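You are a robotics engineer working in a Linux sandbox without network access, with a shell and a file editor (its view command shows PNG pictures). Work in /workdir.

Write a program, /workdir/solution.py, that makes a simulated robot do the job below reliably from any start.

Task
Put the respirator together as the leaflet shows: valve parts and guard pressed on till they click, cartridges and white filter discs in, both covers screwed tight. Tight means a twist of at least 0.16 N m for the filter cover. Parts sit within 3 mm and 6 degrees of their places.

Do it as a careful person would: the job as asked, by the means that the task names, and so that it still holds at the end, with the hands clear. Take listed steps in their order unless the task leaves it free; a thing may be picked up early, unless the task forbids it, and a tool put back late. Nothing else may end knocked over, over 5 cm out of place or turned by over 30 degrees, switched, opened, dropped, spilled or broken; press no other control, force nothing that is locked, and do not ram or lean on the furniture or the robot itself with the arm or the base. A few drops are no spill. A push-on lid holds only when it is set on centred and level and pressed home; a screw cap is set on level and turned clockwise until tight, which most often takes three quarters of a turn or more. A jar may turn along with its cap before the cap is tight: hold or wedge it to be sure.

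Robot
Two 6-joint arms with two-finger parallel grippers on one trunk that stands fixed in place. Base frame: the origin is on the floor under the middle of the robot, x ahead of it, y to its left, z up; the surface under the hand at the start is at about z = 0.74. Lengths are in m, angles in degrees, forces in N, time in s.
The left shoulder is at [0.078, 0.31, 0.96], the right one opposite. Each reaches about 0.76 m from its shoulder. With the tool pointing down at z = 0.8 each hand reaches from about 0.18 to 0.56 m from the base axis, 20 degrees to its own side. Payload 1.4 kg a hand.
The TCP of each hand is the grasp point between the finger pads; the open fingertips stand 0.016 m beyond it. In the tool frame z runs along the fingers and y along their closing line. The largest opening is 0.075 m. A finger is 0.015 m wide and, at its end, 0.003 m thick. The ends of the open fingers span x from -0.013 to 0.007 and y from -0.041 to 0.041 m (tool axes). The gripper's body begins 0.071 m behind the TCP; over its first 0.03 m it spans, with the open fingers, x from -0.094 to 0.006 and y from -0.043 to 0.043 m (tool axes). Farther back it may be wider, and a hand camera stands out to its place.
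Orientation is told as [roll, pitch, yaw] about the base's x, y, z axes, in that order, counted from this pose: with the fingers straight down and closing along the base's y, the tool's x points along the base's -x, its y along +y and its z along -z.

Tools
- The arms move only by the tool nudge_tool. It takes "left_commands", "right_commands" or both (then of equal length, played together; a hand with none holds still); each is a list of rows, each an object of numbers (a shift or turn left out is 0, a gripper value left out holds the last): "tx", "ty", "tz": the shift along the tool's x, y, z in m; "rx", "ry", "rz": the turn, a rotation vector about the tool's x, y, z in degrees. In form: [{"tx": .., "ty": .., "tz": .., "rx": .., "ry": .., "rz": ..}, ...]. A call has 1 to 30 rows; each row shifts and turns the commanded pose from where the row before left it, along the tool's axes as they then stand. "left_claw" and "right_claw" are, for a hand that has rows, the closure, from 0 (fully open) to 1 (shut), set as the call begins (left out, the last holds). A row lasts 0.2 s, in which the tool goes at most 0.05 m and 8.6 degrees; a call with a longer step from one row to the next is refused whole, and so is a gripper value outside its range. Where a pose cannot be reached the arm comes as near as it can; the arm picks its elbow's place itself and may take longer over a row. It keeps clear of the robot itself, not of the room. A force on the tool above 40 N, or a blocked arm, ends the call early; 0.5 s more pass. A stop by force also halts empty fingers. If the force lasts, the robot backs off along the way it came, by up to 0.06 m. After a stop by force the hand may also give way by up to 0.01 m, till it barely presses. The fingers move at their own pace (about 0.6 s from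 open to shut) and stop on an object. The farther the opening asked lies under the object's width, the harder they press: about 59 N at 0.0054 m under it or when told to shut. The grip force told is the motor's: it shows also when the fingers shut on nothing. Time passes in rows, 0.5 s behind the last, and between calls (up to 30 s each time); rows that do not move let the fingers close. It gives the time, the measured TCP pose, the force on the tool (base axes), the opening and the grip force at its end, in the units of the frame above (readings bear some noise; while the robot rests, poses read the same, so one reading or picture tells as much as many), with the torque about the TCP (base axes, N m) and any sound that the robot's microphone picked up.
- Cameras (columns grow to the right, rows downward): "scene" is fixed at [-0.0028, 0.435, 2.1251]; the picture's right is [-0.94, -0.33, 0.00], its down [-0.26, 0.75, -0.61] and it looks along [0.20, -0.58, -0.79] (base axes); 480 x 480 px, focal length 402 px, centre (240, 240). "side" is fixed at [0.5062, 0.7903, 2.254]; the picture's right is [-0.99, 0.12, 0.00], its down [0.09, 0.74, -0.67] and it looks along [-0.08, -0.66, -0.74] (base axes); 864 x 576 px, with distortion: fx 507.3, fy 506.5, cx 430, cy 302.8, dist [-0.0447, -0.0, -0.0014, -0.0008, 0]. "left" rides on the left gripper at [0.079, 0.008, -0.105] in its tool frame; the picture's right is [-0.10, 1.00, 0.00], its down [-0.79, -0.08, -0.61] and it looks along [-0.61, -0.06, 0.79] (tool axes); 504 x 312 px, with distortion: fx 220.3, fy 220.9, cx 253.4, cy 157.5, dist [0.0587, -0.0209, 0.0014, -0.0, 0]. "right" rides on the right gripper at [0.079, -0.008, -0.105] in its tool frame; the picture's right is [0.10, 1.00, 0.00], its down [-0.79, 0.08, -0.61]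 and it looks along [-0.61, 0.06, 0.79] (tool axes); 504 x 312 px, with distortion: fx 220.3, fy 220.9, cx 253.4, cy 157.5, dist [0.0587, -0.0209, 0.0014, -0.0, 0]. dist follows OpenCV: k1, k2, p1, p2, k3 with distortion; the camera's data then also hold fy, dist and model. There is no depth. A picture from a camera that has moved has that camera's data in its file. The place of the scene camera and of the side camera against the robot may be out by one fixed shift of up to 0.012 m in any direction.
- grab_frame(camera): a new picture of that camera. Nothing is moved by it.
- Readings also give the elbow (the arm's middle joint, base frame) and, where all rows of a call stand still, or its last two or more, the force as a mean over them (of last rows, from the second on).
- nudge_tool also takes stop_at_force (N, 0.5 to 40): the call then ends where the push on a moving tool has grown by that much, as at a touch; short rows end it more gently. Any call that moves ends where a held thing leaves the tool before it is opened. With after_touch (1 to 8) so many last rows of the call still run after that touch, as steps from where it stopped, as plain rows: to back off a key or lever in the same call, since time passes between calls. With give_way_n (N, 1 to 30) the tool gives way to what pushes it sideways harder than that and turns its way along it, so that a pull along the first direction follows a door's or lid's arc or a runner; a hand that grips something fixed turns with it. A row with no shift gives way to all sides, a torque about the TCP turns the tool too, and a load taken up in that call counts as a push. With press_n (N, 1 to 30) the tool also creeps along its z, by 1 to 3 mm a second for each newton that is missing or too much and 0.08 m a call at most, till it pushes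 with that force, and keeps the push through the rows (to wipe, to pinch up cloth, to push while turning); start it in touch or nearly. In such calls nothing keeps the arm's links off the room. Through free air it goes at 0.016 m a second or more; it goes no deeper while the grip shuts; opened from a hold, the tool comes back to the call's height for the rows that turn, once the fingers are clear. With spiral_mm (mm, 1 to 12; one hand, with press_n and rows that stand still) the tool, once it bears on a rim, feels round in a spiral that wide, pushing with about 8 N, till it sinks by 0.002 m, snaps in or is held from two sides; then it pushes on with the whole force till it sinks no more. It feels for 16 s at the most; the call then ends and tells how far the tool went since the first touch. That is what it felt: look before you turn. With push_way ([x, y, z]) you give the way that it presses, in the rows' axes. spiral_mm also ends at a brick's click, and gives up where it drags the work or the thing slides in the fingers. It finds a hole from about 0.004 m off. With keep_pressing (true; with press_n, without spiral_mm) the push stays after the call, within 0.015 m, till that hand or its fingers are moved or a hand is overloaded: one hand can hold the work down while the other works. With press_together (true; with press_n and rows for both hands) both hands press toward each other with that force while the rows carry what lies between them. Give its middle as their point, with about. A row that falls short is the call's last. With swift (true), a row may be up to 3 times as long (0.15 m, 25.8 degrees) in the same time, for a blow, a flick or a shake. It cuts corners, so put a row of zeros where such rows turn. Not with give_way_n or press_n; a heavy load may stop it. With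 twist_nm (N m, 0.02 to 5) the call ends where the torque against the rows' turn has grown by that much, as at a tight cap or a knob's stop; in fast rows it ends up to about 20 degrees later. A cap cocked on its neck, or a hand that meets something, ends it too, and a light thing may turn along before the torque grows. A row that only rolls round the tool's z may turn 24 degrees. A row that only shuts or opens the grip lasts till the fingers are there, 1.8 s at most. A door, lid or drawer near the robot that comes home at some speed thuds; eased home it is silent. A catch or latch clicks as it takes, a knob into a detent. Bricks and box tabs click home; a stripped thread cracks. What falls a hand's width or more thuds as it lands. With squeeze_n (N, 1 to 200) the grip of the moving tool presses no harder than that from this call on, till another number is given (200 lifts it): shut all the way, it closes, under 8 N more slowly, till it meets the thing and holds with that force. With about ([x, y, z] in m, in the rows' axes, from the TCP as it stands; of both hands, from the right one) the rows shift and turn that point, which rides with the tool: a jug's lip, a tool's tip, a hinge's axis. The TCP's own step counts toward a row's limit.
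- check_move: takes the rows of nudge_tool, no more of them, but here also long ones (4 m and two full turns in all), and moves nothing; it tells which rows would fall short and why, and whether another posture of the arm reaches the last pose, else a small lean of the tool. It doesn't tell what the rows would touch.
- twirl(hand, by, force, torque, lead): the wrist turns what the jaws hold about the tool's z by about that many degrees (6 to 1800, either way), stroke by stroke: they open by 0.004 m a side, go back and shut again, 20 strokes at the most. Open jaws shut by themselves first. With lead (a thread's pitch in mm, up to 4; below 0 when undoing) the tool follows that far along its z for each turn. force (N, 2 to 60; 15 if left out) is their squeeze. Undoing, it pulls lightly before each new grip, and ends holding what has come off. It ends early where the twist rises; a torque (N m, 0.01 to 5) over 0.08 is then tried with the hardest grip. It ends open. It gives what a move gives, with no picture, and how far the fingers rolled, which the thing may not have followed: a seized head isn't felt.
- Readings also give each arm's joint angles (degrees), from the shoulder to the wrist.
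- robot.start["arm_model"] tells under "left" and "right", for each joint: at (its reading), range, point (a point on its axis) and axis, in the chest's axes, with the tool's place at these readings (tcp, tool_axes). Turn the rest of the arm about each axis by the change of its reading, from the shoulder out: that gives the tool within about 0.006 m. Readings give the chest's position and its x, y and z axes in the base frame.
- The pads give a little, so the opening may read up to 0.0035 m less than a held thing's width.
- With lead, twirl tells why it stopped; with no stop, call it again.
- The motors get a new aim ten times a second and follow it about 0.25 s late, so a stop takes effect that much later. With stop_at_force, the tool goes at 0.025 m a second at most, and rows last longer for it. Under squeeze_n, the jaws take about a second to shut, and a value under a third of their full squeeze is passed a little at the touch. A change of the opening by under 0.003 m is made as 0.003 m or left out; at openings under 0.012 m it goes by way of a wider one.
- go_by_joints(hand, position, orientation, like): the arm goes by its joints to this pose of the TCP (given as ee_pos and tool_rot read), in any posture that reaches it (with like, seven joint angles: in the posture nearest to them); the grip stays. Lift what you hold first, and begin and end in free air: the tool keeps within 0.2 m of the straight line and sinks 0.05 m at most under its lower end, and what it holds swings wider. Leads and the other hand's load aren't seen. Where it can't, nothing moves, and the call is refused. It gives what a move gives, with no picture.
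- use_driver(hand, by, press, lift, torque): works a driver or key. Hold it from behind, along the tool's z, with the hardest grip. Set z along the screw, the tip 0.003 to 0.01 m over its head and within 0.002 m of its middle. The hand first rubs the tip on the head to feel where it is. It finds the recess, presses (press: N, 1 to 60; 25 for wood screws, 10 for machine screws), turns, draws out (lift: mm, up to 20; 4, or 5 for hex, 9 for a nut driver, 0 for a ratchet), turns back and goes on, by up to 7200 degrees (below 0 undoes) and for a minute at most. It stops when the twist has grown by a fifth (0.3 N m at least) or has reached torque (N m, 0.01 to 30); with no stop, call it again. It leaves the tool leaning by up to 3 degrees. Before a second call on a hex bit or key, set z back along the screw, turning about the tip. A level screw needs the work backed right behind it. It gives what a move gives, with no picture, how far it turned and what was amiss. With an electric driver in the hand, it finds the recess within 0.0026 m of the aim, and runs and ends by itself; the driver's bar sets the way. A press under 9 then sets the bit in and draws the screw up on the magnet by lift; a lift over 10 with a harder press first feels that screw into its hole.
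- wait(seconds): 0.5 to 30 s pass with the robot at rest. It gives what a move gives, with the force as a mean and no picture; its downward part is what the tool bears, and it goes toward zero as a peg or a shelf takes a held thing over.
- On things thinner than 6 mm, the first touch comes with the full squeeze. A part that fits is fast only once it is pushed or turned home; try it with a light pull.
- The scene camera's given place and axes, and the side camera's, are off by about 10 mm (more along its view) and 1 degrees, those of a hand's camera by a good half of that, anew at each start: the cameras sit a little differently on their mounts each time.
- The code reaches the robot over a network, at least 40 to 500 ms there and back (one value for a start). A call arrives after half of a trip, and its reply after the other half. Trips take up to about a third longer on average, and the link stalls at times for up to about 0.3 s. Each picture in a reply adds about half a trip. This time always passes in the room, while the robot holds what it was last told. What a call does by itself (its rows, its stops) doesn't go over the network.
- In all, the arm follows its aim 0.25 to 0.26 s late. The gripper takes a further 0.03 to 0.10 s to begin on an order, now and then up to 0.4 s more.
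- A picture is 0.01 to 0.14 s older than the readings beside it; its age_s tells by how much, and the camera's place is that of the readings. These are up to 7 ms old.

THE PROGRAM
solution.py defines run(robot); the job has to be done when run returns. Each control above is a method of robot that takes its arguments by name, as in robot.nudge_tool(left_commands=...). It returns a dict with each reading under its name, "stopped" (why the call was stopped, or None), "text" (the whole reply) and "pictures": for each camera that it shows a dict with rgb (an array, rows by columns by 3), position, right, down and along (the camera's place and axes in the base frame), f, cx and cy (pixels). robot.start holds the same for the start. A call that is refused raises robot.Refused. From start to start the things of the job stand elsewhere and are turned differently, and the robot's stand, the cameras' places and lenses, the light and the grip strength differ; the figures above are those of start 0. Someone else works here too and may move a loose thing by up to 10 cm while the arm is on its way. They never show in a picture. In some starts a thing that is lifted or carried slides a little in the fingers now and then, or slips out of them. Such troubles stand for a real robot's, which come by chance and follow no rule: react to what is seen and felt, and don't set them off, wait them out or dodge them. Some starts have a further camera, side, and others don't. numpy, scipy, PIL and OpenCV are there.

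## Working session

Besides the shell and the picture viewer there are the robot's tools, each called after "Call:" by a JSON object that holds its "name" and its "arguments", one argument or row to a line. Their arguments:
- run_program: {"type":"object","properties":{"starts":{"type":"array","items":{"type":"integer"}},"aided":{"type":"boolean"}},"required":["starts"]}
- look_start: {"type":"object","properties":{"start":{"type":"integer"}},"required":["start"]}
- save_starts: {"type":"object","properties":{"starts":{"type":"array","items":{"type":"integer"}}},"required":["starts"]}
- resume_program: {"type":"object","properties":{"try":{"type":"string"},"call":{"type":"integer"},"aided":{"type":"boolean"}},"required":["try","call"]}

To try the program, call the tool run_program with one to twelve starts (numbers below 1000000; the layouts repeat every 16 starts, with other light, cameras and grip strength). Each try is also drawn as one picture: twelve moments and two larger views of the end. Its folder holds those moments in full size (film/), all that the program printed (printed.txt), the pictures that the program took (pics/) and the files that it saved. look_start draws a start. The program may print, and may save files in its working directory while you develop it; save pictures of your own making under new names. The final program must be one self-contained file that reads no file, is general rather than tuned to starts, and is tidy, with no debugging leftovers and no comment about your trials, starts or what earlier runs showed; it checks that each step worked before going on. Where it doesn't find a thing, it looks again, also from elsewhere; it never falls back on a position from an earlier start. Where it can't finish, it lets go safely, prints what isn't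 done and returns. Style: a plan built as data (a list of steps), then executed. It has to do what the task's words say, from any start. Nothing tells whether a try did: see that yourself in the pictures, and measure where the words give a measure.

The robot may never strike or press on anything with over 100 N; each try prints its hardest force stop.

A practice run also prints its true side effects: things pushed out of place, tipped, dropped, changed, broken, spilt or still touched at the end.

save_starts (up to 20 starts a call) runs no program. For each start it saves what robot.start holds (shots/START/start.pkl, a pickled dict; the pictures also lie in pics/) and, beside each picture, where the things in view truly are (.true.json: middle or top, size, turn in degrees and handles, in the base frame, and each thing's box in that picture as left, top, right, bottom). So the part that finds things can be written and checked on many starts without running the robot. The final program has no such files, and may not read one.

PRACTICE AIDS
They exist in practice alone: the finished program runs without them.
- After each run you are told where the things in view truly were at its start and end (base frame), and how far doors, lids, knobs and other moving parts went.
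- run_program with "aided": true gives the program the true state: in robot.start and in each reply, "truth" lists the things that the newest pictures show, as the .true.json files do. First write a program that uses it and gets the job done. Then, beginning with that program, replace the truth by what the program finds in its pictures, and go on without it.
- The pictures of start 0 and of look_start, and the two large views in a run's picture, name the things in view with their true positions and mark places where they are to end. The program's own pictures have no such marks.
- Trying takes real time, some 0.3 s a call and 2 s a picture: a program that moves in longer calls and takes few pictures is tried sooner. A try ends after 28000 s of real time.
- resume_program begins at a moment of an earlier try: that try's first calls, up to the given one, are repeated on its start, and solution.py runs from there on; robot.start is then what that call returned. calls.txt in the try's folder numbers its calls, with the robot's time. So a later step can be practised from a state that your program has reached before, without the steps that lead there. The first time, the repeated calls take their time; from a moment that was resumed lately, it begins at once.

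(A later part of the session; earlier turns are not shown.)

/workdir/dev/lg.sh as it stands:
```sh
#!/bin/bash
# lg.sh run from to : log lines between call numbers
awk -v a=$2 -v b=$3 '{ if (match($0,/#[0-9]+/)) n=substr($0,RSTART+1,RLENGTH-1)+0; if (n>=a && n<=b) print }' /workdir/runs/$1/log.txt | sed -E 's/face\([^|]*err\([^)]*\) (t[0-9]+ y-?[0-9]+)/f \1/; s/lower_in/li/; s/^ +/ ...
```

```bash
cd /workdir && dev/lg.sh 031_start23 279 347 235 | sed -E 's/(stroke|come_round|set_fork|tighten):[0-9]+/\1/'
```

```text
#279 leave_on:1670 r f t0 y86 s81 | cove on(0.0 -0.3 73.7) t0.5 true(0.4 0.4 74.5) t0 y271 s87 | cove on(0.5 -0.3 74.1) t0.6 true(0.1 0.7 74.5) t0 y151 s94 F(-2 -1 -4) w75.1
>> #279 tighten  t=1056 real=1234
#282 tighten l cove on(-0.1 -0.2 73.8) t0.5 true(0.4 0.4 74.5) t0 y271 s94 | cove on(0.2 -0.1 75.2) t0.2 true(0.1 0.7 74.5) t0 y151 s91 F(-8 7 -2) w75.1
>> #282 set_fork  t=1065 real=1243
#285 set_fork r cove on(0.3 -0.1 74.9) t0.5 true(0.1 0.7 74.5) t0 y151 s88 | cove on(-0.1 -0.3 73.8) t0.6 true(0.4 0.4 74.5) t0 y271 s-,- F(0 0 2) w75.1
 line_up (-1.2 1.9 -3.1) -> (-0.2 0.3 -2.3) 2
#289 set_fork r cove on(0.3 0.0 75.1) t0.6 true(0.1 0.7 74.5) t0 y151 s82 | cove on(-0.1 -0.3 73.8) t0.6 true(0.4 0.4 74.5) t0 y271 s-,- F(3 -2 -3) w75.1
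#291 set_fork r cove on(0.2 0.0 75.1) t0.6 true(0.1 0.7 74.5) t0 y151 s67 | cove on(-0.1 -0.3 73.7) t0.6 true(0.4 0.4 74.5) t0 y271 s-,- F(2 -1 -0) w75.1
#293 set_fork r cove on(0.2 -0.0 75.2) t0.7 true(0.1 0.7 74.5) t0 y151 s64,70! | cove on(-0.1 -0.3 73.7) t0.6 true(0.4 0.4 74.5) t0 y271 s-,- F(1 -1 2) w75.1
>> #293 stroke left lean 0 162 deg, turned 29 fork 76 t=1079 real=1254
#295 stroke l cove on(-0.2 -0.3 73.8) t0.7 true(0.4 0.4 74.5) t0 y271 s93 | cove on(0.3 0.0 75.1) t0.7 true(0.1 0.7 74.5) t0 y151 s82 F(-3 1 -0) w75.1
 trim (-0.6 -2.6 -4.1) -> (0.3 -0.4 0.2) 1
#297 come_round l cove on(-0.3 -0.2 73.9) t0.7 true(0.4 0.4 74.5) t0 y271 s94 | cove on(0.4 -0.0 75.0) t0.8 true(0.1 0.7 74.5) t0 y151 s82 F(0 -0 2) w75.1
 line_up (0.4 -0.3 -5.8) -> (-1.5 -0.3 -5.9) 3
 sink (-1.5 -0.3 -6.9) -> (-0.3 -0.3 1.5) 2
 trim (-0.4 -0.3 -3.8) -> (-0.8 -0.1 -0.2) 1
 trim (-0.9 -0.2 -5.6) -> (-0.6 -0.1 -1.9) 3
 trim (-0.7 -0.2 -7.2) -> (-0.8 -0.0 0.2) 3
#310 come_round l cove on(-0.4 -0.2 73.9) t0.7 true(0.4 0.4 74.5) t0 y271 s93 | cove on(0.4 0.0 75.0) t0.8 true(0.1 0.7 74.5) t0 y151 s85 F(1 1 0) w75.1
 #311 come_round F(-1.5 1.8 0.2) Tz -0.03 moved(-0.6 0.5 0.1) yaw 0 w69.2 g8
 #312 sweep F(3.7 -4.0 3.6) Tz 0.05 moved(-1.5 1.5 -0.8) yaw -161 w69.2 g8
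 #313 relax F(-0.2 0.3 0.8) Tz -0.02 moved(0.4 0.1 0.0) yaw 0 w69.2 g9
#315 stroke r cove on(0.4 -0.0 75.0) t0.8 true(0.1 0.7 74.5) t0 y150 s69!,69 | cove on(-0.4 -0.2 73.9) t0.7 true(0.4 0.4 73.5) t0 y110 s-,- F(-0 -1 2) w75.1
 trim (0.0 0.0 8.0) -> (-0.8 0.1 -0.0) 2
 trim (-0.8 0.1 8.0) -> (-0.6 0.0 0.3) 1
 trim (-0.6 0.0 9.3) -> (1.2 -0.2 -0.3) 1
>> #319 stroke left lean 0 162 deg, turned 191 fork 76 t=1115 real=1299
 #320 sweep F(4.8 -4.2 0.3) Tz -0.04 moved(1.8 -4.0 1.0) yaw 161 w75.1 g0
#321 stroke l cove on(-0.4 -0.2 72.6) t0.7 true(0.4 0.4 73.5) t0 y110 s91 | cove on(0.4 -0.0 75.0) t0.8 true(0.1 0.7 74.5) t0 y150 s85 F(5 -4 0) w75.1
 trim (-0.8 1.8 -2.7) -> (-0.1 -0.9 -0.9) 1
#323 come_round l cove on(-0.4 -0.2 72.3) t0.7 true(0.4 0.4 73.5) t0 y110 s90 | cove on(0.4 -0.1 74.9) t0.8 true(0.1 0.7 74.5) t0 y150 s87 F(-1 0 -2) w75.1
 line_up (-0.1 -1.1 -6.8) -> (-3.3 -1.0 -7.4) 6
 sink (-3.3 -1.0 -8.4) -> (-5.1 -1.7 -1.0) 3
 trim (-5.2 -1.8 -6.3) -> (-3.3 -0.9 -4.6) 3
 trim (-3.3 -0.9 -10.0) -> (1.3 -0.3 -7.0) 3
 trim (1.2 -0.4 -12.4) -> (13.1 1.3 -4.7) 6
#345 come_round l cove on(-0.4 -0.2 72.3) t0.7 true(8.0 5.0 63.5) t11 y115 s9!,9!,42! | cove on(0.4 -0.1 74.9) t0.8 true(9.0 6.0 80.5) t11 y151 s10!,10! F(5 -2 8) w75.1
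!! #345 stroke: the filter cover has moved
!! #345 tighten: the filter cover has moved
>> #345 recover  t=1153 real=1351
```

```bash
cd /workdir && wc -l src/* && cat src/f_move.py
```

```text
  146 src/a_geom.py
  159 src/b_shapes.py
  193 src/c_filter.py
  216 src/d_sight.py
  115 src/e_find.py
  178 src/f_move.py
  186 src/g_scene.py
  232 src/h_plan.py
  442 src/i_job.py
 1867 total

# ---------------------------------------------------------------- moving

ROW_KEYS = ("tx", "ty", "tz", "rx", "ry", "rz")
JOINT_LAG = np.array([0.22, 0.7, 0.2, 0.38, 0.35, 0.28]) * DEG   # how far a joint trails its command
IDLE_LAG = np.array([1.5, 0.6, 5, 0.6, 0.6, 1.5])                # how much of that a resting joint may keep
JOINT_SAG = np.array([0, 0.1, 0, 0.15, 0, 0]) * DEG
JOINT_STIFFNESS = np.array([80, 80, 80, 10, 10, 10.0])   # N m a radian
SHOULDER, WRIST = [1], [3, 4]                            # the joints that stick the least
FULL_OPENING = 0.075
HOVER_Z = 0.91


class Trouble(Exception):
    """A step did not work out."""


def row(start, move):
    return dict(zip(ROW_KEYS, np.r_[move[:3] @ start.R, move[3:] @ start.R / DEG].tolist()))


class Arm:
    """Drives one arm. Poses given to it are true ones; 'command' is in terms of the readings."""

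    def __init__(self, scene, hand):
        self.scene, self.hand = scene, hand
        self.command, self.command_known = read_pose(scene.reply, hand), False
        self.tool = Tool(scene.belief, hand, inverse(hand, self.command)[0])
        self.pivot = (arm_base(hand) + JOINT_POINTS[0])[:2]
        self.held = None
        self.release = FULL_OPENING     # the opening that frees what it works on

    def reading(self, name):
        return self.scene.reply[f"{self.hand}_{name}"]

    def bearing(self, point):
        x, y = point[:2] - self.pivot
        return np.arctan2(y, x)

    def distance(self, points):
        return np.linalg.norm(points[..., :2] - self.pivot, axis=-1)

    def slack(self, pose):
        """By how many degrees a pose is within reach."""
        q, stretch = self.tool.joints_for(pose)
        return min((q - JOINT_LOW).min() / DEG, (JOINT_HIGH - q).min() / DEG, stretch / MM - 3)

    def raised(self, pose, z=HOVER_Z):
        """A pose at no less than this height, leaning outward as much as it must to be in reach."""
        tries = [Pose([*pose.t[:2], max(pose.t[2], z)], rot(rot(UP * self.bearing(pose.t)) @ [0, -lean, 0]) @ pose.R)
                 for lean in np.arange(0, 25, 2) * DEG]
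        return next((each for each in tries if self.slack(each) > 1.5), max(tries, key=self.slack))

    def clears_body(self, pose):
        """Whether the robot's own check lets the hand go down to this pose, with the other arm out of the way."""
        self.scene.park(self.scene.arms[OTHER[self.hand]])
        above, goal = (forward(self.hand, self.tool.joints_for(each)[0])[0] for each in (self.raised(pose), pose))
        rows = [row(self.command, self.command.step_to(above)), row(above, above.step_to(goal))]
        return "no clear posture" not in self.scene.robot.check_move(**{self.hand + "_commands": rows})["text"]

    def send(self, commands=(), still=1, opening=None, pace=1.0, may_stop=False, **options):
        """Runs the command through these poses; returns why the robot stopped, if it did and may."""
        rows = []
        for goal in commands:
            move = self.command.step_to(goal)
            count = int(np.ceil(max(norm(move[:3]) / 0.04 / pace, norm(move[3:]) / (7.5 * DEG) / pace, 1)))
            for _ in range(count):
                rows.append(row(self.command, move / count))
                self.command = self.command.nudged(move / count)
        rows += [{}] * still
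        if opening is not None:
            options[self.hand + "_claw"] = float(np.clip(1 - opening / FULL_OPENING, 0, 1))
        for first in range(0, len(rows), 30):
            reply = self.scene.call("nudge_tool", **{self.hand + "_commands": rows[first:first + 30]}, **options)
            why = reply["stopped"] or next((key for key in reply if "out of reach" in key), None)
            if why:
                for arm in self.scene.arms.values() if reply["stopped"] else [self]:
                    arm.command, arm.command_known = read_pose(reply, arm.hand), "now the measured one" in why
                if not may_stop:
                    raise Trouble(f"the {self.hand} arm stopped: {why}")
                return why
        return None

    def aim(self, q, before):
        """The command under which the joints, coming from 'before', come to rest at q."""
        q = q - JOINT_SAG + JOINT_LAG * np.clip((q - before) / (0.4 * DEG), -1, 1)
        return forward(self.hand, np.clip(q, JOINT_LOW, JOINT_HIGH))[0]

    def line(self, pose, **options):
        """Straight to a pose."""
        if self.slack(pose) < -1:
            raise Trouble(f"the {self.hand} arm does not reach")
        return self.send([self.aim(self.tool.joints_for(pose)[0], self.tool.q)], **options)

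    def rise(self, z=HOVER_Z, pace=0.6):
        """Straight up; in free air the robot's command is then set anew if it is in doubt."""
        now = self.tool.pose
        if now.t[2] < z - 0.012:
            steps = [self.raised(now, height) for height in (min(now.t[2] + 0.03, z), z)]
            self.send([self.aim(self.tool.joints_for(pose)[0], self.tool.q) for pose in steps], pace=pace)
        lag = inverse(self.hand, self.command)[0] - self.tool.q
        if not self.command_known or np.abs(lag[[0, 4, 5]]).max() > 1.5 * DEG:
            command = read_pose(self.scene.reply, self.hand)
            self.scene.call("go_by_joints", hand=self.hand, position=self.reading("ee_pos"),
                            orientation=self.reading("tool_rot"), like=self.reading("joint angles"))
            self.command, self.command_known = command, True

    def travel(self, pose, z=HOVER_Z, **options):
        """Up to a safe height and over to above a pose, with all joints turning evenly."""
        self.rise(z)
        start, goal = self.tool.q, self.tool.joints_for(self.raised(pose, z))[0]
        if np.abs(goal - start).max() > 2 * DEG or options:
            count = int(np.abs(goal - start).max() / (6 * DEG)) + 1
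            path = [forward(self.hand, start + (goal - start) * i / count)[0] for i in range(1, count)]
            self.send(path + [self.aim(goal, start)], **options)

    def miss(self, pose, point):
        """By how much a point of the hand is off the place that it has at the given pose."""
        return pose(point) - self.tool.pose(point)

    def levers(self, point):
        """How a point of the hand moves with each joint."""
        now, jacobian, _ = forward(self.hand, self.tool.q)
        return carried(jacobian, now.R @ point)[:3]

    def turns_to(self, pose, point, joints, axes=np.eye(3)):
        """The turns of these joints that bring a point of the hand to its place at the pose, along these axes."""
        turns = np.zeros(6)
        turns[joints] = np.linalg.pinv(axes @ self.levers(point)[:, joints]) @ axes @ self.miss(pose, point)
        return turns

    def turn_joints(self, turns, point):
        """Turns joints by small angles, slowly; each is first strained until it is about to slip."""
        way = np.sign(turns) * (np.abs(turns) > 0.06 * DEG)
        rest = self.tool.q - JOINT_SAG
        lag = (inverse(self.hand, self.command)[0] - rest) / JOINT_LAG
        poised = rest + JOINT_LAG * np.where(way, way * np.clip(way * lag, 0.85, 2), np.clip(lag, -IDLE_LAG, IDLE_LAG))
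        count = int(norm(self.levers(point) @ turns) / (2.5 * MM)) + 1
        path = np.linspace(poised, poised + turns * np.abs(way), count + 1)[1:]
        self.send([forward(self.hand, q)[0] for q in np.clip(path, JOINT_LOW, JOINT_HIGH)])

    def trim(self, pose, point, within=0.5 * MM, over=1.2 * MM, tries=8):
        """Brings a point of the hand to its place at the pose, over a short way and with little force;
        it may stay 'over' too high and 2 mm too low."""
        for _ in range(tries):
            miss = self.miss(pose, point)
            if not -over < miss[2] < 2 * MM:
                self.turn_joints(self.turns_to(pose, point, SHOULDER + WRIST), point)
            elif norm(miss[:2]) > within:
                self.turn_joints(self.turns_to(pose, point, WRIST, np.eye(3)[:2]), point)
        return self.miss(pose, point)

    def line_up(self, pose, point, within=0.4 * MM, axes=None):
        """Turns the wrist until the shoulder alone would swing a point of the hand to its place at the pose,
        or until it is there along these axes. Tells whether it was so from the first."""
        for count in range(6):
            turns = self.turns_to(pose, point, SHOULDER + WRIST) if axes is None else self.turns_to(pose, point, WRIST, axes)
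            turns[SHOULDER] = 0
            if norm(self.levers(point) @ turns) < within:
                break
            self.turn_joints(turns, point)
        return count == 0

    def sink(self, pose, point):
        """Swings a point of the hand down to its height at the pose. The shoulder moves in jerks, so it moves alone."""
        for _ in range(3):
            if self.miss(pose, point)[2] < -MM:
                self.turn_joints(self.turns_to(pose, point, SHOULDER, UP[None]), point)

    def pushing(self, q, point, force):
        """The command under which the arm, held up at q, pushes with this force at a point of the hand."""
        now, jacobian, _ = forward(self.hand, q + self.tool.error[:6])
        torques = force @ carried(jacobian, now.R @ point)[:3]
        return forward(self.hand, np.clip(q - JOINT_SAG + torques / JOINT_STIFFNESS, JOINT_LOW, JOINT_HIGH))[0]

    def relax(self):
        """Stops pushing."""
        self.send([forward(self.hand, self.tool.q - JOINT_SAG)[0]], still=2, pace=0.4, may_stop=True)
```

```bash
cd /workdir && cat src/i_job.py
```

```text
# ---------------------------------------------------------------- handling the parts

CREEP = doubt(0.4, 0.4)                         # how a held part may shift between two looks
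SLIDE = doubt((1, 1, 0.15), (0.2, 0.2, 1))      # how the facepiece may slide when it is touched
PRESS_FORCES = (9, 14, 19, 24, 28, 32, 35, 38)
CLICKING = ("seat", "orange", "guard", "blue")
# Where to try a part that does not go in: so many mm outward from the arm, and to the left.
TRIALS = ((0, 0), (1.1, 0), (0.3, 1.3), (0.3, -1.3), (-1.2, 0), (0, 0), (1.8, 1.5), (1.8, -1.5), (-1.5, 1.7), (-1.5, -1.7))
THREAD, PITCH = 720 * DEG, 3 * MM
TIGHT_TWIST = 0.3                               # N m, well over the 0.16 asked for
TIGHT_HEIGHT = 69.5                             # mm, of the foot of a cover that is screwed home


def watch(scene, arm, *parts):
    """Looks how the held part sits, and whether these others are still about where they were thought to be."""
    if arm.held:
        arm.held.loosen(CREEP)
    shown = scene.look(arm)
    for part in parts + (arm.held,):
        found = scene.view.found.get(part)
        if found is None or shown[part] is None or shown[part] and found.mean() > 0.66:
            continue
        before = scene.belief.snapshot()
        if part is arm.held:
            part.loosen(doubt(3, 8))
        else:
            (part.parent or part).loosen(doubt((4, 4, 0.3), (0.3, 0.3, 5)))
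        if not scene.view.measure(part, least=0.58, count=1.15 * found.sum()):
            scene.belief.restore(before)
            if part is arm.held and not shown[part]:
                continue
            if found.mean() < 0.4 and not shown[part]:
                raise Trouble(f"the {NAMES[part.kind]} has moved")
        part.missed = 0


def come_round(scene, grip):
    """From just above a part, comes down round it and grips it."""
    arm, part, how = grip.arm, grip.part, grip.how
    clear = how.top - how.low
    arm.trim(grip_pose(grip, clear + 5), TIP, 1.5 * MM, 3 * MM, tries=4)
    watch(scene, arm, part)
    arm.line_up(grip_pose(grip, clear - 1), TIP, 0.6 * MM)
    arm.sink(grip_pose(grip, clear - 2), TIP)
    for up in np.linspace(clear - 2, 0, int((clear - 2) / 8) + 2)[1:]:
        arm.trim(grip_pose(grip, up), TIP, MM, (3 if up else 1.2) * MM, tries=3 if up else 6)
    watch(scene, arm, part)
    if norm(arm.miss(grip_pose(grip), TIP)) > 3.5 * MM:
        raise Trouble("the fingers do not get round the " + NAMES[part.kind])
    arm.send(still=9, opening=0, squeeze_n=how.squeeze)
    if not 0.35 * how.width < arm.tool.opening / MM < how.width + 4:
        raise Trouble("the grip missed")


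def take(scene, grip):
    """Goes to a part, grips it and lifts it."""
    arm, part, how = grip.arm, grip.part, grip.how
    scene.park(scene.arms[OTHER[arm.hand]])
    arm.release = min((how.width + 2 * how.gap) * MM, FULL_OPENING)
    arm.travel(grip_pose(grip), opening=arm.release)
    watch(scene, arm, part)
    for up, pace in ((35, 1), (8, 0.3)):
        arm.line(arm.raised(grip_pose(grip, how.top - how.low + up), 0), pace=pace)
        watch(scene, arm, part)
    come_round(scene, grip)
    part.hand_to(arm.tool)
    part.loosen(doubt((0.7, 1.5, 0.7), 3 if how.width < 35 else 1))
    arm.held, part.site = part, None
    watch(scene, arm)
    arm.rise(arm.tool.pose.t[2] + 0.055, pace=0.4)
    watch(scene, arm)


def let_go(scene, arm, opening, onto):
    arm.relax()
    part, arm.held, arm.release = arm.held, None, opening
    part.hand_to(onto)
    arm.send(still=5, opening=opening)


def put_down(scene, arm, pose, z=HOVER_Z):
    """Sets the held part down on the board, with the hand at this pose."""
    part, inward = arm.held, np.r_[arm.pivot - pose.t[:2], 0] / arm.distance(pose.t)
    pose = max((pose.shifted(inward * way * MM) for way in range(0, 21, 4)),
               key=lambda each: min(arm.slack(each.shifted(12 * MM * UP)), 1))
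    arm.travel(pose, z, pace=0.6)
    watch(scene, arm)
    arm.line(pose.shifted(12 * MM * UP), pace=0.5)
    watch(scene, arm)
    for up in (5, 0, -3):
        arm.trim(pose.shifted(up * MM * UP), TIP, 1.5 * MM, tries=3)
    let_go(scene, arm, arm.release, None)
    part.loosen(doubt(3, 12 if abs(part.pose.R[2, 2]) < 0.99 else 4))
    scene.level(part, BOARD_Z)
    arm.rise()
    watch(scene, arm, part)


def unload(scene, arm, taker):
    """Frees a hand: the facepiece goes back to its place, another part to where 'taker' reaches it."""
    if arm.held is scene.face:
        put_down(scene, arm, scene.face_stood @ scene.face.local.inv(), arm.tool.pose.t[2])
    else:
        put_down(scene, arm, holding(arm, arm.held.local, *choose_rest(scene, arm, taker)))


def make_handy(scene, sites, limit):
    """Moves the facepiece to where the arms reach these sites with ease."""
    for _ in range(3):
        shift = choose_shift(scene, sites, limit)
        if not shift:
            return
        grip, goal = shift
        scene.face_stood = scene.face.pose
        take(scene, grip)
        put_down(scene, grip.arm, goal @ scene.face.local.inv(), grip.arm.tool.pose.t[2])


def place_on(scene, part, site):
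    """How far a part is off the axis of a site, and the height of its foot, in mm."""
    off = (part.against(scene.face)[0].t - SITES[site]) / MM
    return norm(off[:2]), off[2]


def lower_in(scene, arm, site):
    """Brings the held part over a site and lowers it until it rests there."""
    part, face = arm.held, scene.face
    how = HANDLING[part.kind]
    near, inside = min(how.above, how.entry + 5.5), max(how.entry - 3, how.seated - 1)

    def at(z, aside=(0, 0)):
        point = face.pose(SITES[site] + UP * z * MM)
        return holding(arm, part.local, point + rot(UP * arm.bearing(point)) @ [*aside, 0] * MM)

    def descend(start, end, aside=(0, 0)):
        for z in np.linspace(start, end, int(np.ceil((start - end) / 5)) + 1)[1:]:
            miss = arm.trim(at(z, aside), part.local.t, 0.7 * MM, (2 if z > how.seated else 1) * MM, tries=3)
            watch(scene, arm, face)
            if miss[2] < -3 * MM:
                return

    arm.travel(at(how.above))
    watch(scene, arm, face)
    for up, pace in ((20, 1), (6, 0.25)):
        arm.line(arm.raised(at(how.above + up), 0), pace=pace)
        watch(scene, arm, face)
    if part.missed > 2:
        raise Trouble(f"the {NAMES[part.kind]} has slipped")
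    if how.above > near:
        arm.trim(at(how.above + 1), part.local.t, over=2.5 * MM)
        watch(scene, arm, face)
        descend(how.above, near + 4)
    for aside in TRIALS:
        arm.trim(at(near, aside), part.local.t, 2 * MM, 2.5 * MM, tries=4)
        for _ in range(4):
            watch(scene, arm, face)
            if arm.line_up(at(how.entry, aside), part.local.t):
                break
        arm.sink(at(inside), part.local.t)
        watch(scene, arm, face)
        if part.kind == "white":
            return
        if place_on(scene, part, site)[1] < how.entry - 1:
            descend(max(inside, how.seated), how.seated)
        arm.send([arm.pushing(arm.tool.q, part.local.t, -force * UP) for force in (2, 4, 5)], still=3)
        face.loosen(0.4 * SLIDE)
        watch(scene, arm, face)
        if place_on(scene, part, site)[1] < how.seated + how.leeway:
            return
        arm.relax()
    raise Trouble(f"the {NAMES[part.kind]} does not go into its place")


def press_home(scene, arm, site):
    """Pushes harder and harder until it clicks. The push slants toward the facepiece's middle, lest it tip."""
    part, clicks = arm.held, scene.clicks
    if HANDLING[part.kind].squeeze < 20:
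        arm.send(still=5, opening=0, squeeze_n=20)
    q, start = arm.tool.q, arm.tool.pose.t
    way = -UP - 0.2 * scene.face.pose.R @ SITES[site] / norm(SITES[site]) * (site in CUPS)
    force = 5
    for more in PRESS_FORCES:
        stop = arm.send([arm.pushing(q, part.local.t, way * each) for each in np.linspace(force, more, 4)[1:]],
                        still=3, may_stop=True)
        force = more * (not stop)
        if stop or scene.clicks > clicks or norm(arm.tool.pose.t - start) > 0.025:
            break
    if force:
        arm.send([arm.pushing(q, part.local.t, way * each) for each in np.linspace(force, 0, 6)[1:]], still=2, may_stop=True)
    scene.face.loosen(3 * SLIDE)
    if scene.clicks == clicks:
        raise Trouble(f"the {NAMES[part.kind]} did not click")


def sweep(arm, start, centre, angle, push=0, step=STROKE_STEP, **options):
    """Turns the hand from a pose about the upright through a point, pushing down with so many N."""
    q, lag, commands = arm.tool.q, 0, []
    for part in np.linspace(0, angle, int(np.ceil(abs(angle) / step - 0.01)) + 1)[1:]:
        turn = rot(UP * part)
        before, q = q, arm.tool.joints_for(Pose(centre + turn @ (start.t - centre), turn @ start.R))[0]
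        lag = np.clip(lag + 2 * (q - before), -JOINT_LAG, JOINT_LAG)
        commands.append(arm.pushing(q + lag, TIP, -push * UP))
    return arm.send(commands, still=2, pace=1.12, **options)


def catch_thread(scene, arm, site):
    """An easy grip lets the cover settle level; after a first little turn it stays on."""
    cover = arm.held
    arm.send(still=4, opening=0, squeeze_n=TURNING.squeeze)
    cover.loosen(doubt(0.7, 2))
    watch(scene, arm, scene.face)
    cover.turned = 30 * DEG
    sweep(arm, arm.tool.pose, cover.pose.t, -cover.turned, push=4, step=4 * DEG)
    scene.face.loosen(doubt((2, 2, 0.15), (0.2, 0.2, 3)))


def disown(part, why):
    """Takes it that a part only lies loose on the facepiece."""
    part.hand_to(None)
    part.loosen(doubt(4, 6))
    part.site = None
    raise Trouble(f"the {NAMES[part.kind]} {why}")


def leave_on(scene, arm, site):
    """Lets go of the part at a site and checks that it sits there."""
    part, face = arm.held, scene.face
    how = HANDLING[part.kind]
    let_go(scene, arm, min((how.width + 10) * MM, FULL_OPENING), face)
    seated = Pose(SITES[site] + UP * how.seated * MM, turn_onto(part.local.R[:, 2], UP) @ part.local.R)
    part.restart(seated, doubt((3, 3, 0.4) if part.kind == "white" else (0.6, 0.6, 3), 2), face)
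    face.loosen(SLIDE)
    part.site, part.missed = site, 0
    watch(scene, arm, face)
    arm.rise()
    watch(scene, arm, face)
    off, height = place_on(scene, part, site)
    if part.kind in CLICKING:
        part.restart(seated, doubt(0, 0), face)
    elif part.missed > 1 or off > 2.4 or height > how.seated + how.leeway:
        disown(part, "does not sit in its place")
    elif part.kind == "cover":
        part.restart(seated, doubt((0.2, 0.2, 0.7), 0.2), face)
    else:
        part.restart(Pose([*part.local.t[:2], seated.t[2]]), doubt(0, 0), face)
    part.firm = part.kind != "cover"


def fit(scene, step):
    """Fits one part of a kind, or at least brings it nearer to that."""
    free = [site for site in step.sites if all(part.kind != step.kind for part in scene.fitted(site))]
    arm = next((arm for arm in scene.arms.values() if arm.held), None)
    if arm and arm.held is scene.face:
        return unload(scene, arm, arm)
    scene.survey([part for part in scene.parts if not part.site and not (arm and part is arm.held)
                  and (part.seen or part.kind in (step.kind, "facepiece"))])
    if not arm:
        scene.settle()
        make_handy(scene, step.sites, 0.5 if any(part.kind == "white" and part.site for part in scene.parts) else 0.468)
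        grip = choose_grip(scene, [part for part in scene.parts if part.kind == step.kind and not part.site], free)[0]
        take(scene, grip)
        arm = grip.arm
    part, how = arm.held, HANDLING[arm.held.kind]
    axis = part.local.R[:, 2]
    handy = (part.kind == step.kind and part.missed < 3 and abs(axis[1]) < 0.2
             and -3 < np.arctan2(-axis[0], -axis[2]) / DEG < how.steepest + 5)
    sites = [site for site in free if handy and serves(scene, arm, part.local, how, site) > 0]
    if not sites:
        places = np.array([scene.face.pose(SITES[site]) for site in free])
        return unload(scene, arm, min(scene.arms.values(), key=lambda each: each.distance(places).min()))
    site = min(sites, key=lambda site: arm.distance(scene.face.pose(SITES[site])))
    scene.park(scene.arms[OTHER[arm.hand]])
    lower_in(scene, arm, site)
    if step.finish:
        step.finish(scene, arm, site)
    leave_on(scene, arm, site)


def leave_fork(scene, holder):
    """Draws a hand that lies low and flat back before it rises."""
    pose = holder.tool.pose
    if pose.R[2, 2] > -0.75 and pose.t[2] < HOVER_Z - 0.03 and not holder.held:
        back = -pose.R[:, 2] * [1, 1, 0]
        holder.send([Pose(0.05 * back / norm(back) + 0.015 * UP) @ holder.command], pace=0.3, may_stop=True)


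def set_fork(scene, holder, fork, cover):
    """Slides a hand's open fingers round a cover from the side, without gripping it."""
    holder.release = FULL_OPENING
    holder.travel(fork_pose(scene, *fork, 60), opening=FULL_OPENING)
    for back, pace in ((60, 0.7), (30, 0.4), (12, 0.2), (0, 0.2)):
        holder.line(fork_pose(scene, *fork, back), pace=pace)
        watch(scene, holder, cover)
        holder.line_up(fork_pose(scene, *fork, back), TIP, 0.8 * MM, holder.tool.pose.R[:, 1:2].T)
    if norm(holder.miss(fork_pose(scene, *fork), TIP)) > 12 * MM:
        raise Trouble("the fork does not get round the cover")


def stroke(scene, strokes, cover, other, undo=False):
    """Grips a cover, turns it, lets go and rises. Returns the angle, and whether the twist ended it."""
    arm, face = strokes.arm, scene.face
    first, last = (strokes.last, strokes.first) if undo else (strokes.first, strokes.last)
    grip = Grip(0, arm, cover, None, TURNING, first, strokes.lean)
    ready = grip_pose(grip, TURNING.top - TURNING.low + 9)
    back = rotvec(arm.tool.pose.R @ ready.R.T)[2]
    if abs(back) > 10 * DEG:
        turn, centre = rot(UP * back), ready(TIP)
        sweep(arm, Pose(centre + turn @ (ready.t - centre), turn @ ready.R), centre, -back, step=8 * DEG)
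    else:
        arm.line(ready, pace=0.4)
    watch(scene, arm, cover)
    come_round(scene, grip)
    if undo or cover.turned + first - last > THREAD - 30 * DEG:
        arm.send(still=4, opening=0, squeeze_n=30)
    start, gripped = arm.tool.pose, cover.against(arm.tool)[0]
    stop = sweep(arm, start, cover.pose.t, last - first, push=4, may_stop=True, **{} if undo else {"twist_nm": TIGHT_TWIST})
    arm.relax()
    angle = -rotvec(arm.tool.pose.R @ start.R.T)[2]
    cover.turned += angle
    cover.loosen(doubt((0, 0, abs(angle) / (2 * np.pi) * PITCH / MM), 0))
    face.loosen(doubt((8, 8, 0.15), (0.2, 0.2, 6)))
    scene.belief.observe(cover, arm.tool, gripped, np.eye(6)[:2] / MM)
    arm.send(still=4, opening=FULL_OPENING)
    watch(scene, strokes.holder, other)
    clear = arm.tool.pose
    for up in (8, 16, 25):
        arm.trim(clear.shifted(UP * up * MM), TIP, 2 * MM, 4 * MM, tries=2)
    return angle, "torque" in str(stop)


def tighten(scene, step):
    """Screws a cover on, stroke by stroke, while the other hand keeps the facepiece from turning along."""
    for arm in scene.arms.values():
        if arm.held:
            unload(scene, arm, arm)
    scene.survey([scene.face] + scene.covers)
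    plans = [(choose_strokes(scene, cover.site), cover) for cover in scene.covers if not cover.tight]
    if not any(plan[0] for plan in plans):
        make_handy(scene, CUPS, 0.44)
        raise Trouble("the facepiece had to be moved for the hands to get at the cover")
    strokes, cover = min((plan for plan in plans if plan[0]), key=lambda plan: plan[0].score)
    arm, holder, other = strokes.arm, strokes.holder, next(each for each in scene.covers if each is not cover)
    scene.park(holder)
    arm.release = FULL_OPENING
    arm.travel(at_site(scene, cover.site, TURNING_Z, strokes.first, strokes.lean), opening=FULL_OPENING)
    watch(scene, arm, cover, other)
    set_fork(scene, holder, strokes.fork, other)
    stops = 0
    while stops < 2:
        if cover.turned > THREAD + 400 * DEG:
            disown(cover, "has not caught its thread")
        angle, stopped = stroke(scene, strokes, cover, other)
        if not stopped and angle < 15 * DEG:
            raise Trouble("the hand does not turn")
        stops = stopped * (1 + stops * (angle < 25 * DEG))
    watch(scene, arm, cover)
    if place_on(scene, cover, cover.site)[1] > TIGHT_HEIGHT + 3.5:
        for _ in range(int(cover.turned / (strokes.first - strokes.last)) + 2):
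            stroke(scene, strokes, cover, other, undo=True)
        disown(cover, "was cocked")
    cover.restart(Pose(SITES[cover.site] + UP * TIGHT_HEIGHT * MM), doubt((0.2, 0.2, 0.7), 0.2), scene.face)
    cover.tight = True
    arm.rise()
    leave_fork(scene, holder)
    scene.park(holder)


def recover(scene):
    """Brings both hands into free air, holding only what they still have."""
    for arm in sorted(scene.arms.values(), key=lambda arm: arm.tool.pose.R[2, 2]):
        part = arm.held
        if part and arm.tool.opening < 0.3 * HANDLING[part.kind].width * MM:
            part.hand_to(None)
            arm.held, part.seen = None, 0
        if not arm.held and arm.tool.pose.t[2] < HOVER_Z - 0.012:
            arm.send(still=5, opening=arm.release, may_stop=True)
        leave_fork(scene, arm)
        arm.rise()


# ---------------------------------------------------------------- the job

def find(scene, step):
    scene.board, scene.ground = find_furniture(scene.survey([scene.face], least=2 * len(LOOKOUTS)))
    scene.survey(scene.parts)


def done(scene, step):
    if step.skill is find:
        return scene.board is not None
    fitted = [part for part in scene.parts if part.kind == step.kind and part.site]
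    return sum(part.tight or step.skill is fit for part in fitted) >= step.count


Step = namedtuple("Step", "text skill kind sites count finish", defaults=(None,) * 4)
PLAN = [
    Step("find the facepiece and the parts", find),
    Step("press the valve seat into the small port", fit, "seat", PORT, 1, press_home),
    Step("press the orange disc onto the seat's pin", fit, "orange", PORT, 1, press_home),
    Step("press the guard on", fit, "guard", PORT, 1, press_home),
    Step("press a blue disc onto the pin in one cup", fit, "blue", CUPS, 1, press_home),
    Step("press a blue disc onto the pin in the other cup", fit, "blue", CUPS, 2, press_home),
    Step("put one cartridge in", fit, "cartridge", CUPS, 1),
    Step("put the other cartridge in", fit, "cartridge", CUPS, 2),
    Step("lay a white disc on one cartridge", fit, "white", CUPS, 1),
    Step("lay a white disc on the other cartridge", fit, "white", CUPS, 2),
    Step("set one cover on", fit, "cover", CUPS, 1, catch_thread),
    Step("set the other cover on", fit, "cover", CUPS, 2, catch_thread),
    Step("screw one cover tight", tighten, "cover", CUPS, 1),
    Step("screw the other cover tight", tighten, "cover", CUPS, 2),
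]
TRIES = 8


def attempt(scene, text, skill, *arguments):
    try:
        skill(scene, *arguments)
    except (Trouble, scene.robot.Refused) as trouble:
        print(f"{text}: {trouble}")
        return False
    return True


def run(robot):
    scene, tries = Scene(robot), dict.fromkeys(PLAN, 0)
    while True:
        step = next((step for step in PLAN if not done(scene, step)), None)
        if step is None or tries[step] == TRIES:
            break
        tries[step] += 1
        if not attempt(scene, step.text, step.skill, step):
            any(attempt(scene, "get clear", recover) for _ in range(3))
    for arm in scene.arms.values():
        for _ in range(3):
            if arm.held:
                attempt(scene, "put down what is in hand", unload, arm, arm)
        attempt(scene, "draw back", Scene.park, arm)
    left = [step.text for step in PLAN if not done(scene, step)]
    if scene.pops:
        left.append("keep the valve parts clicked in (one was heard to pop)")
    print("Not done: " + "; ".join(left) if left else "The respirator is put together.")
```

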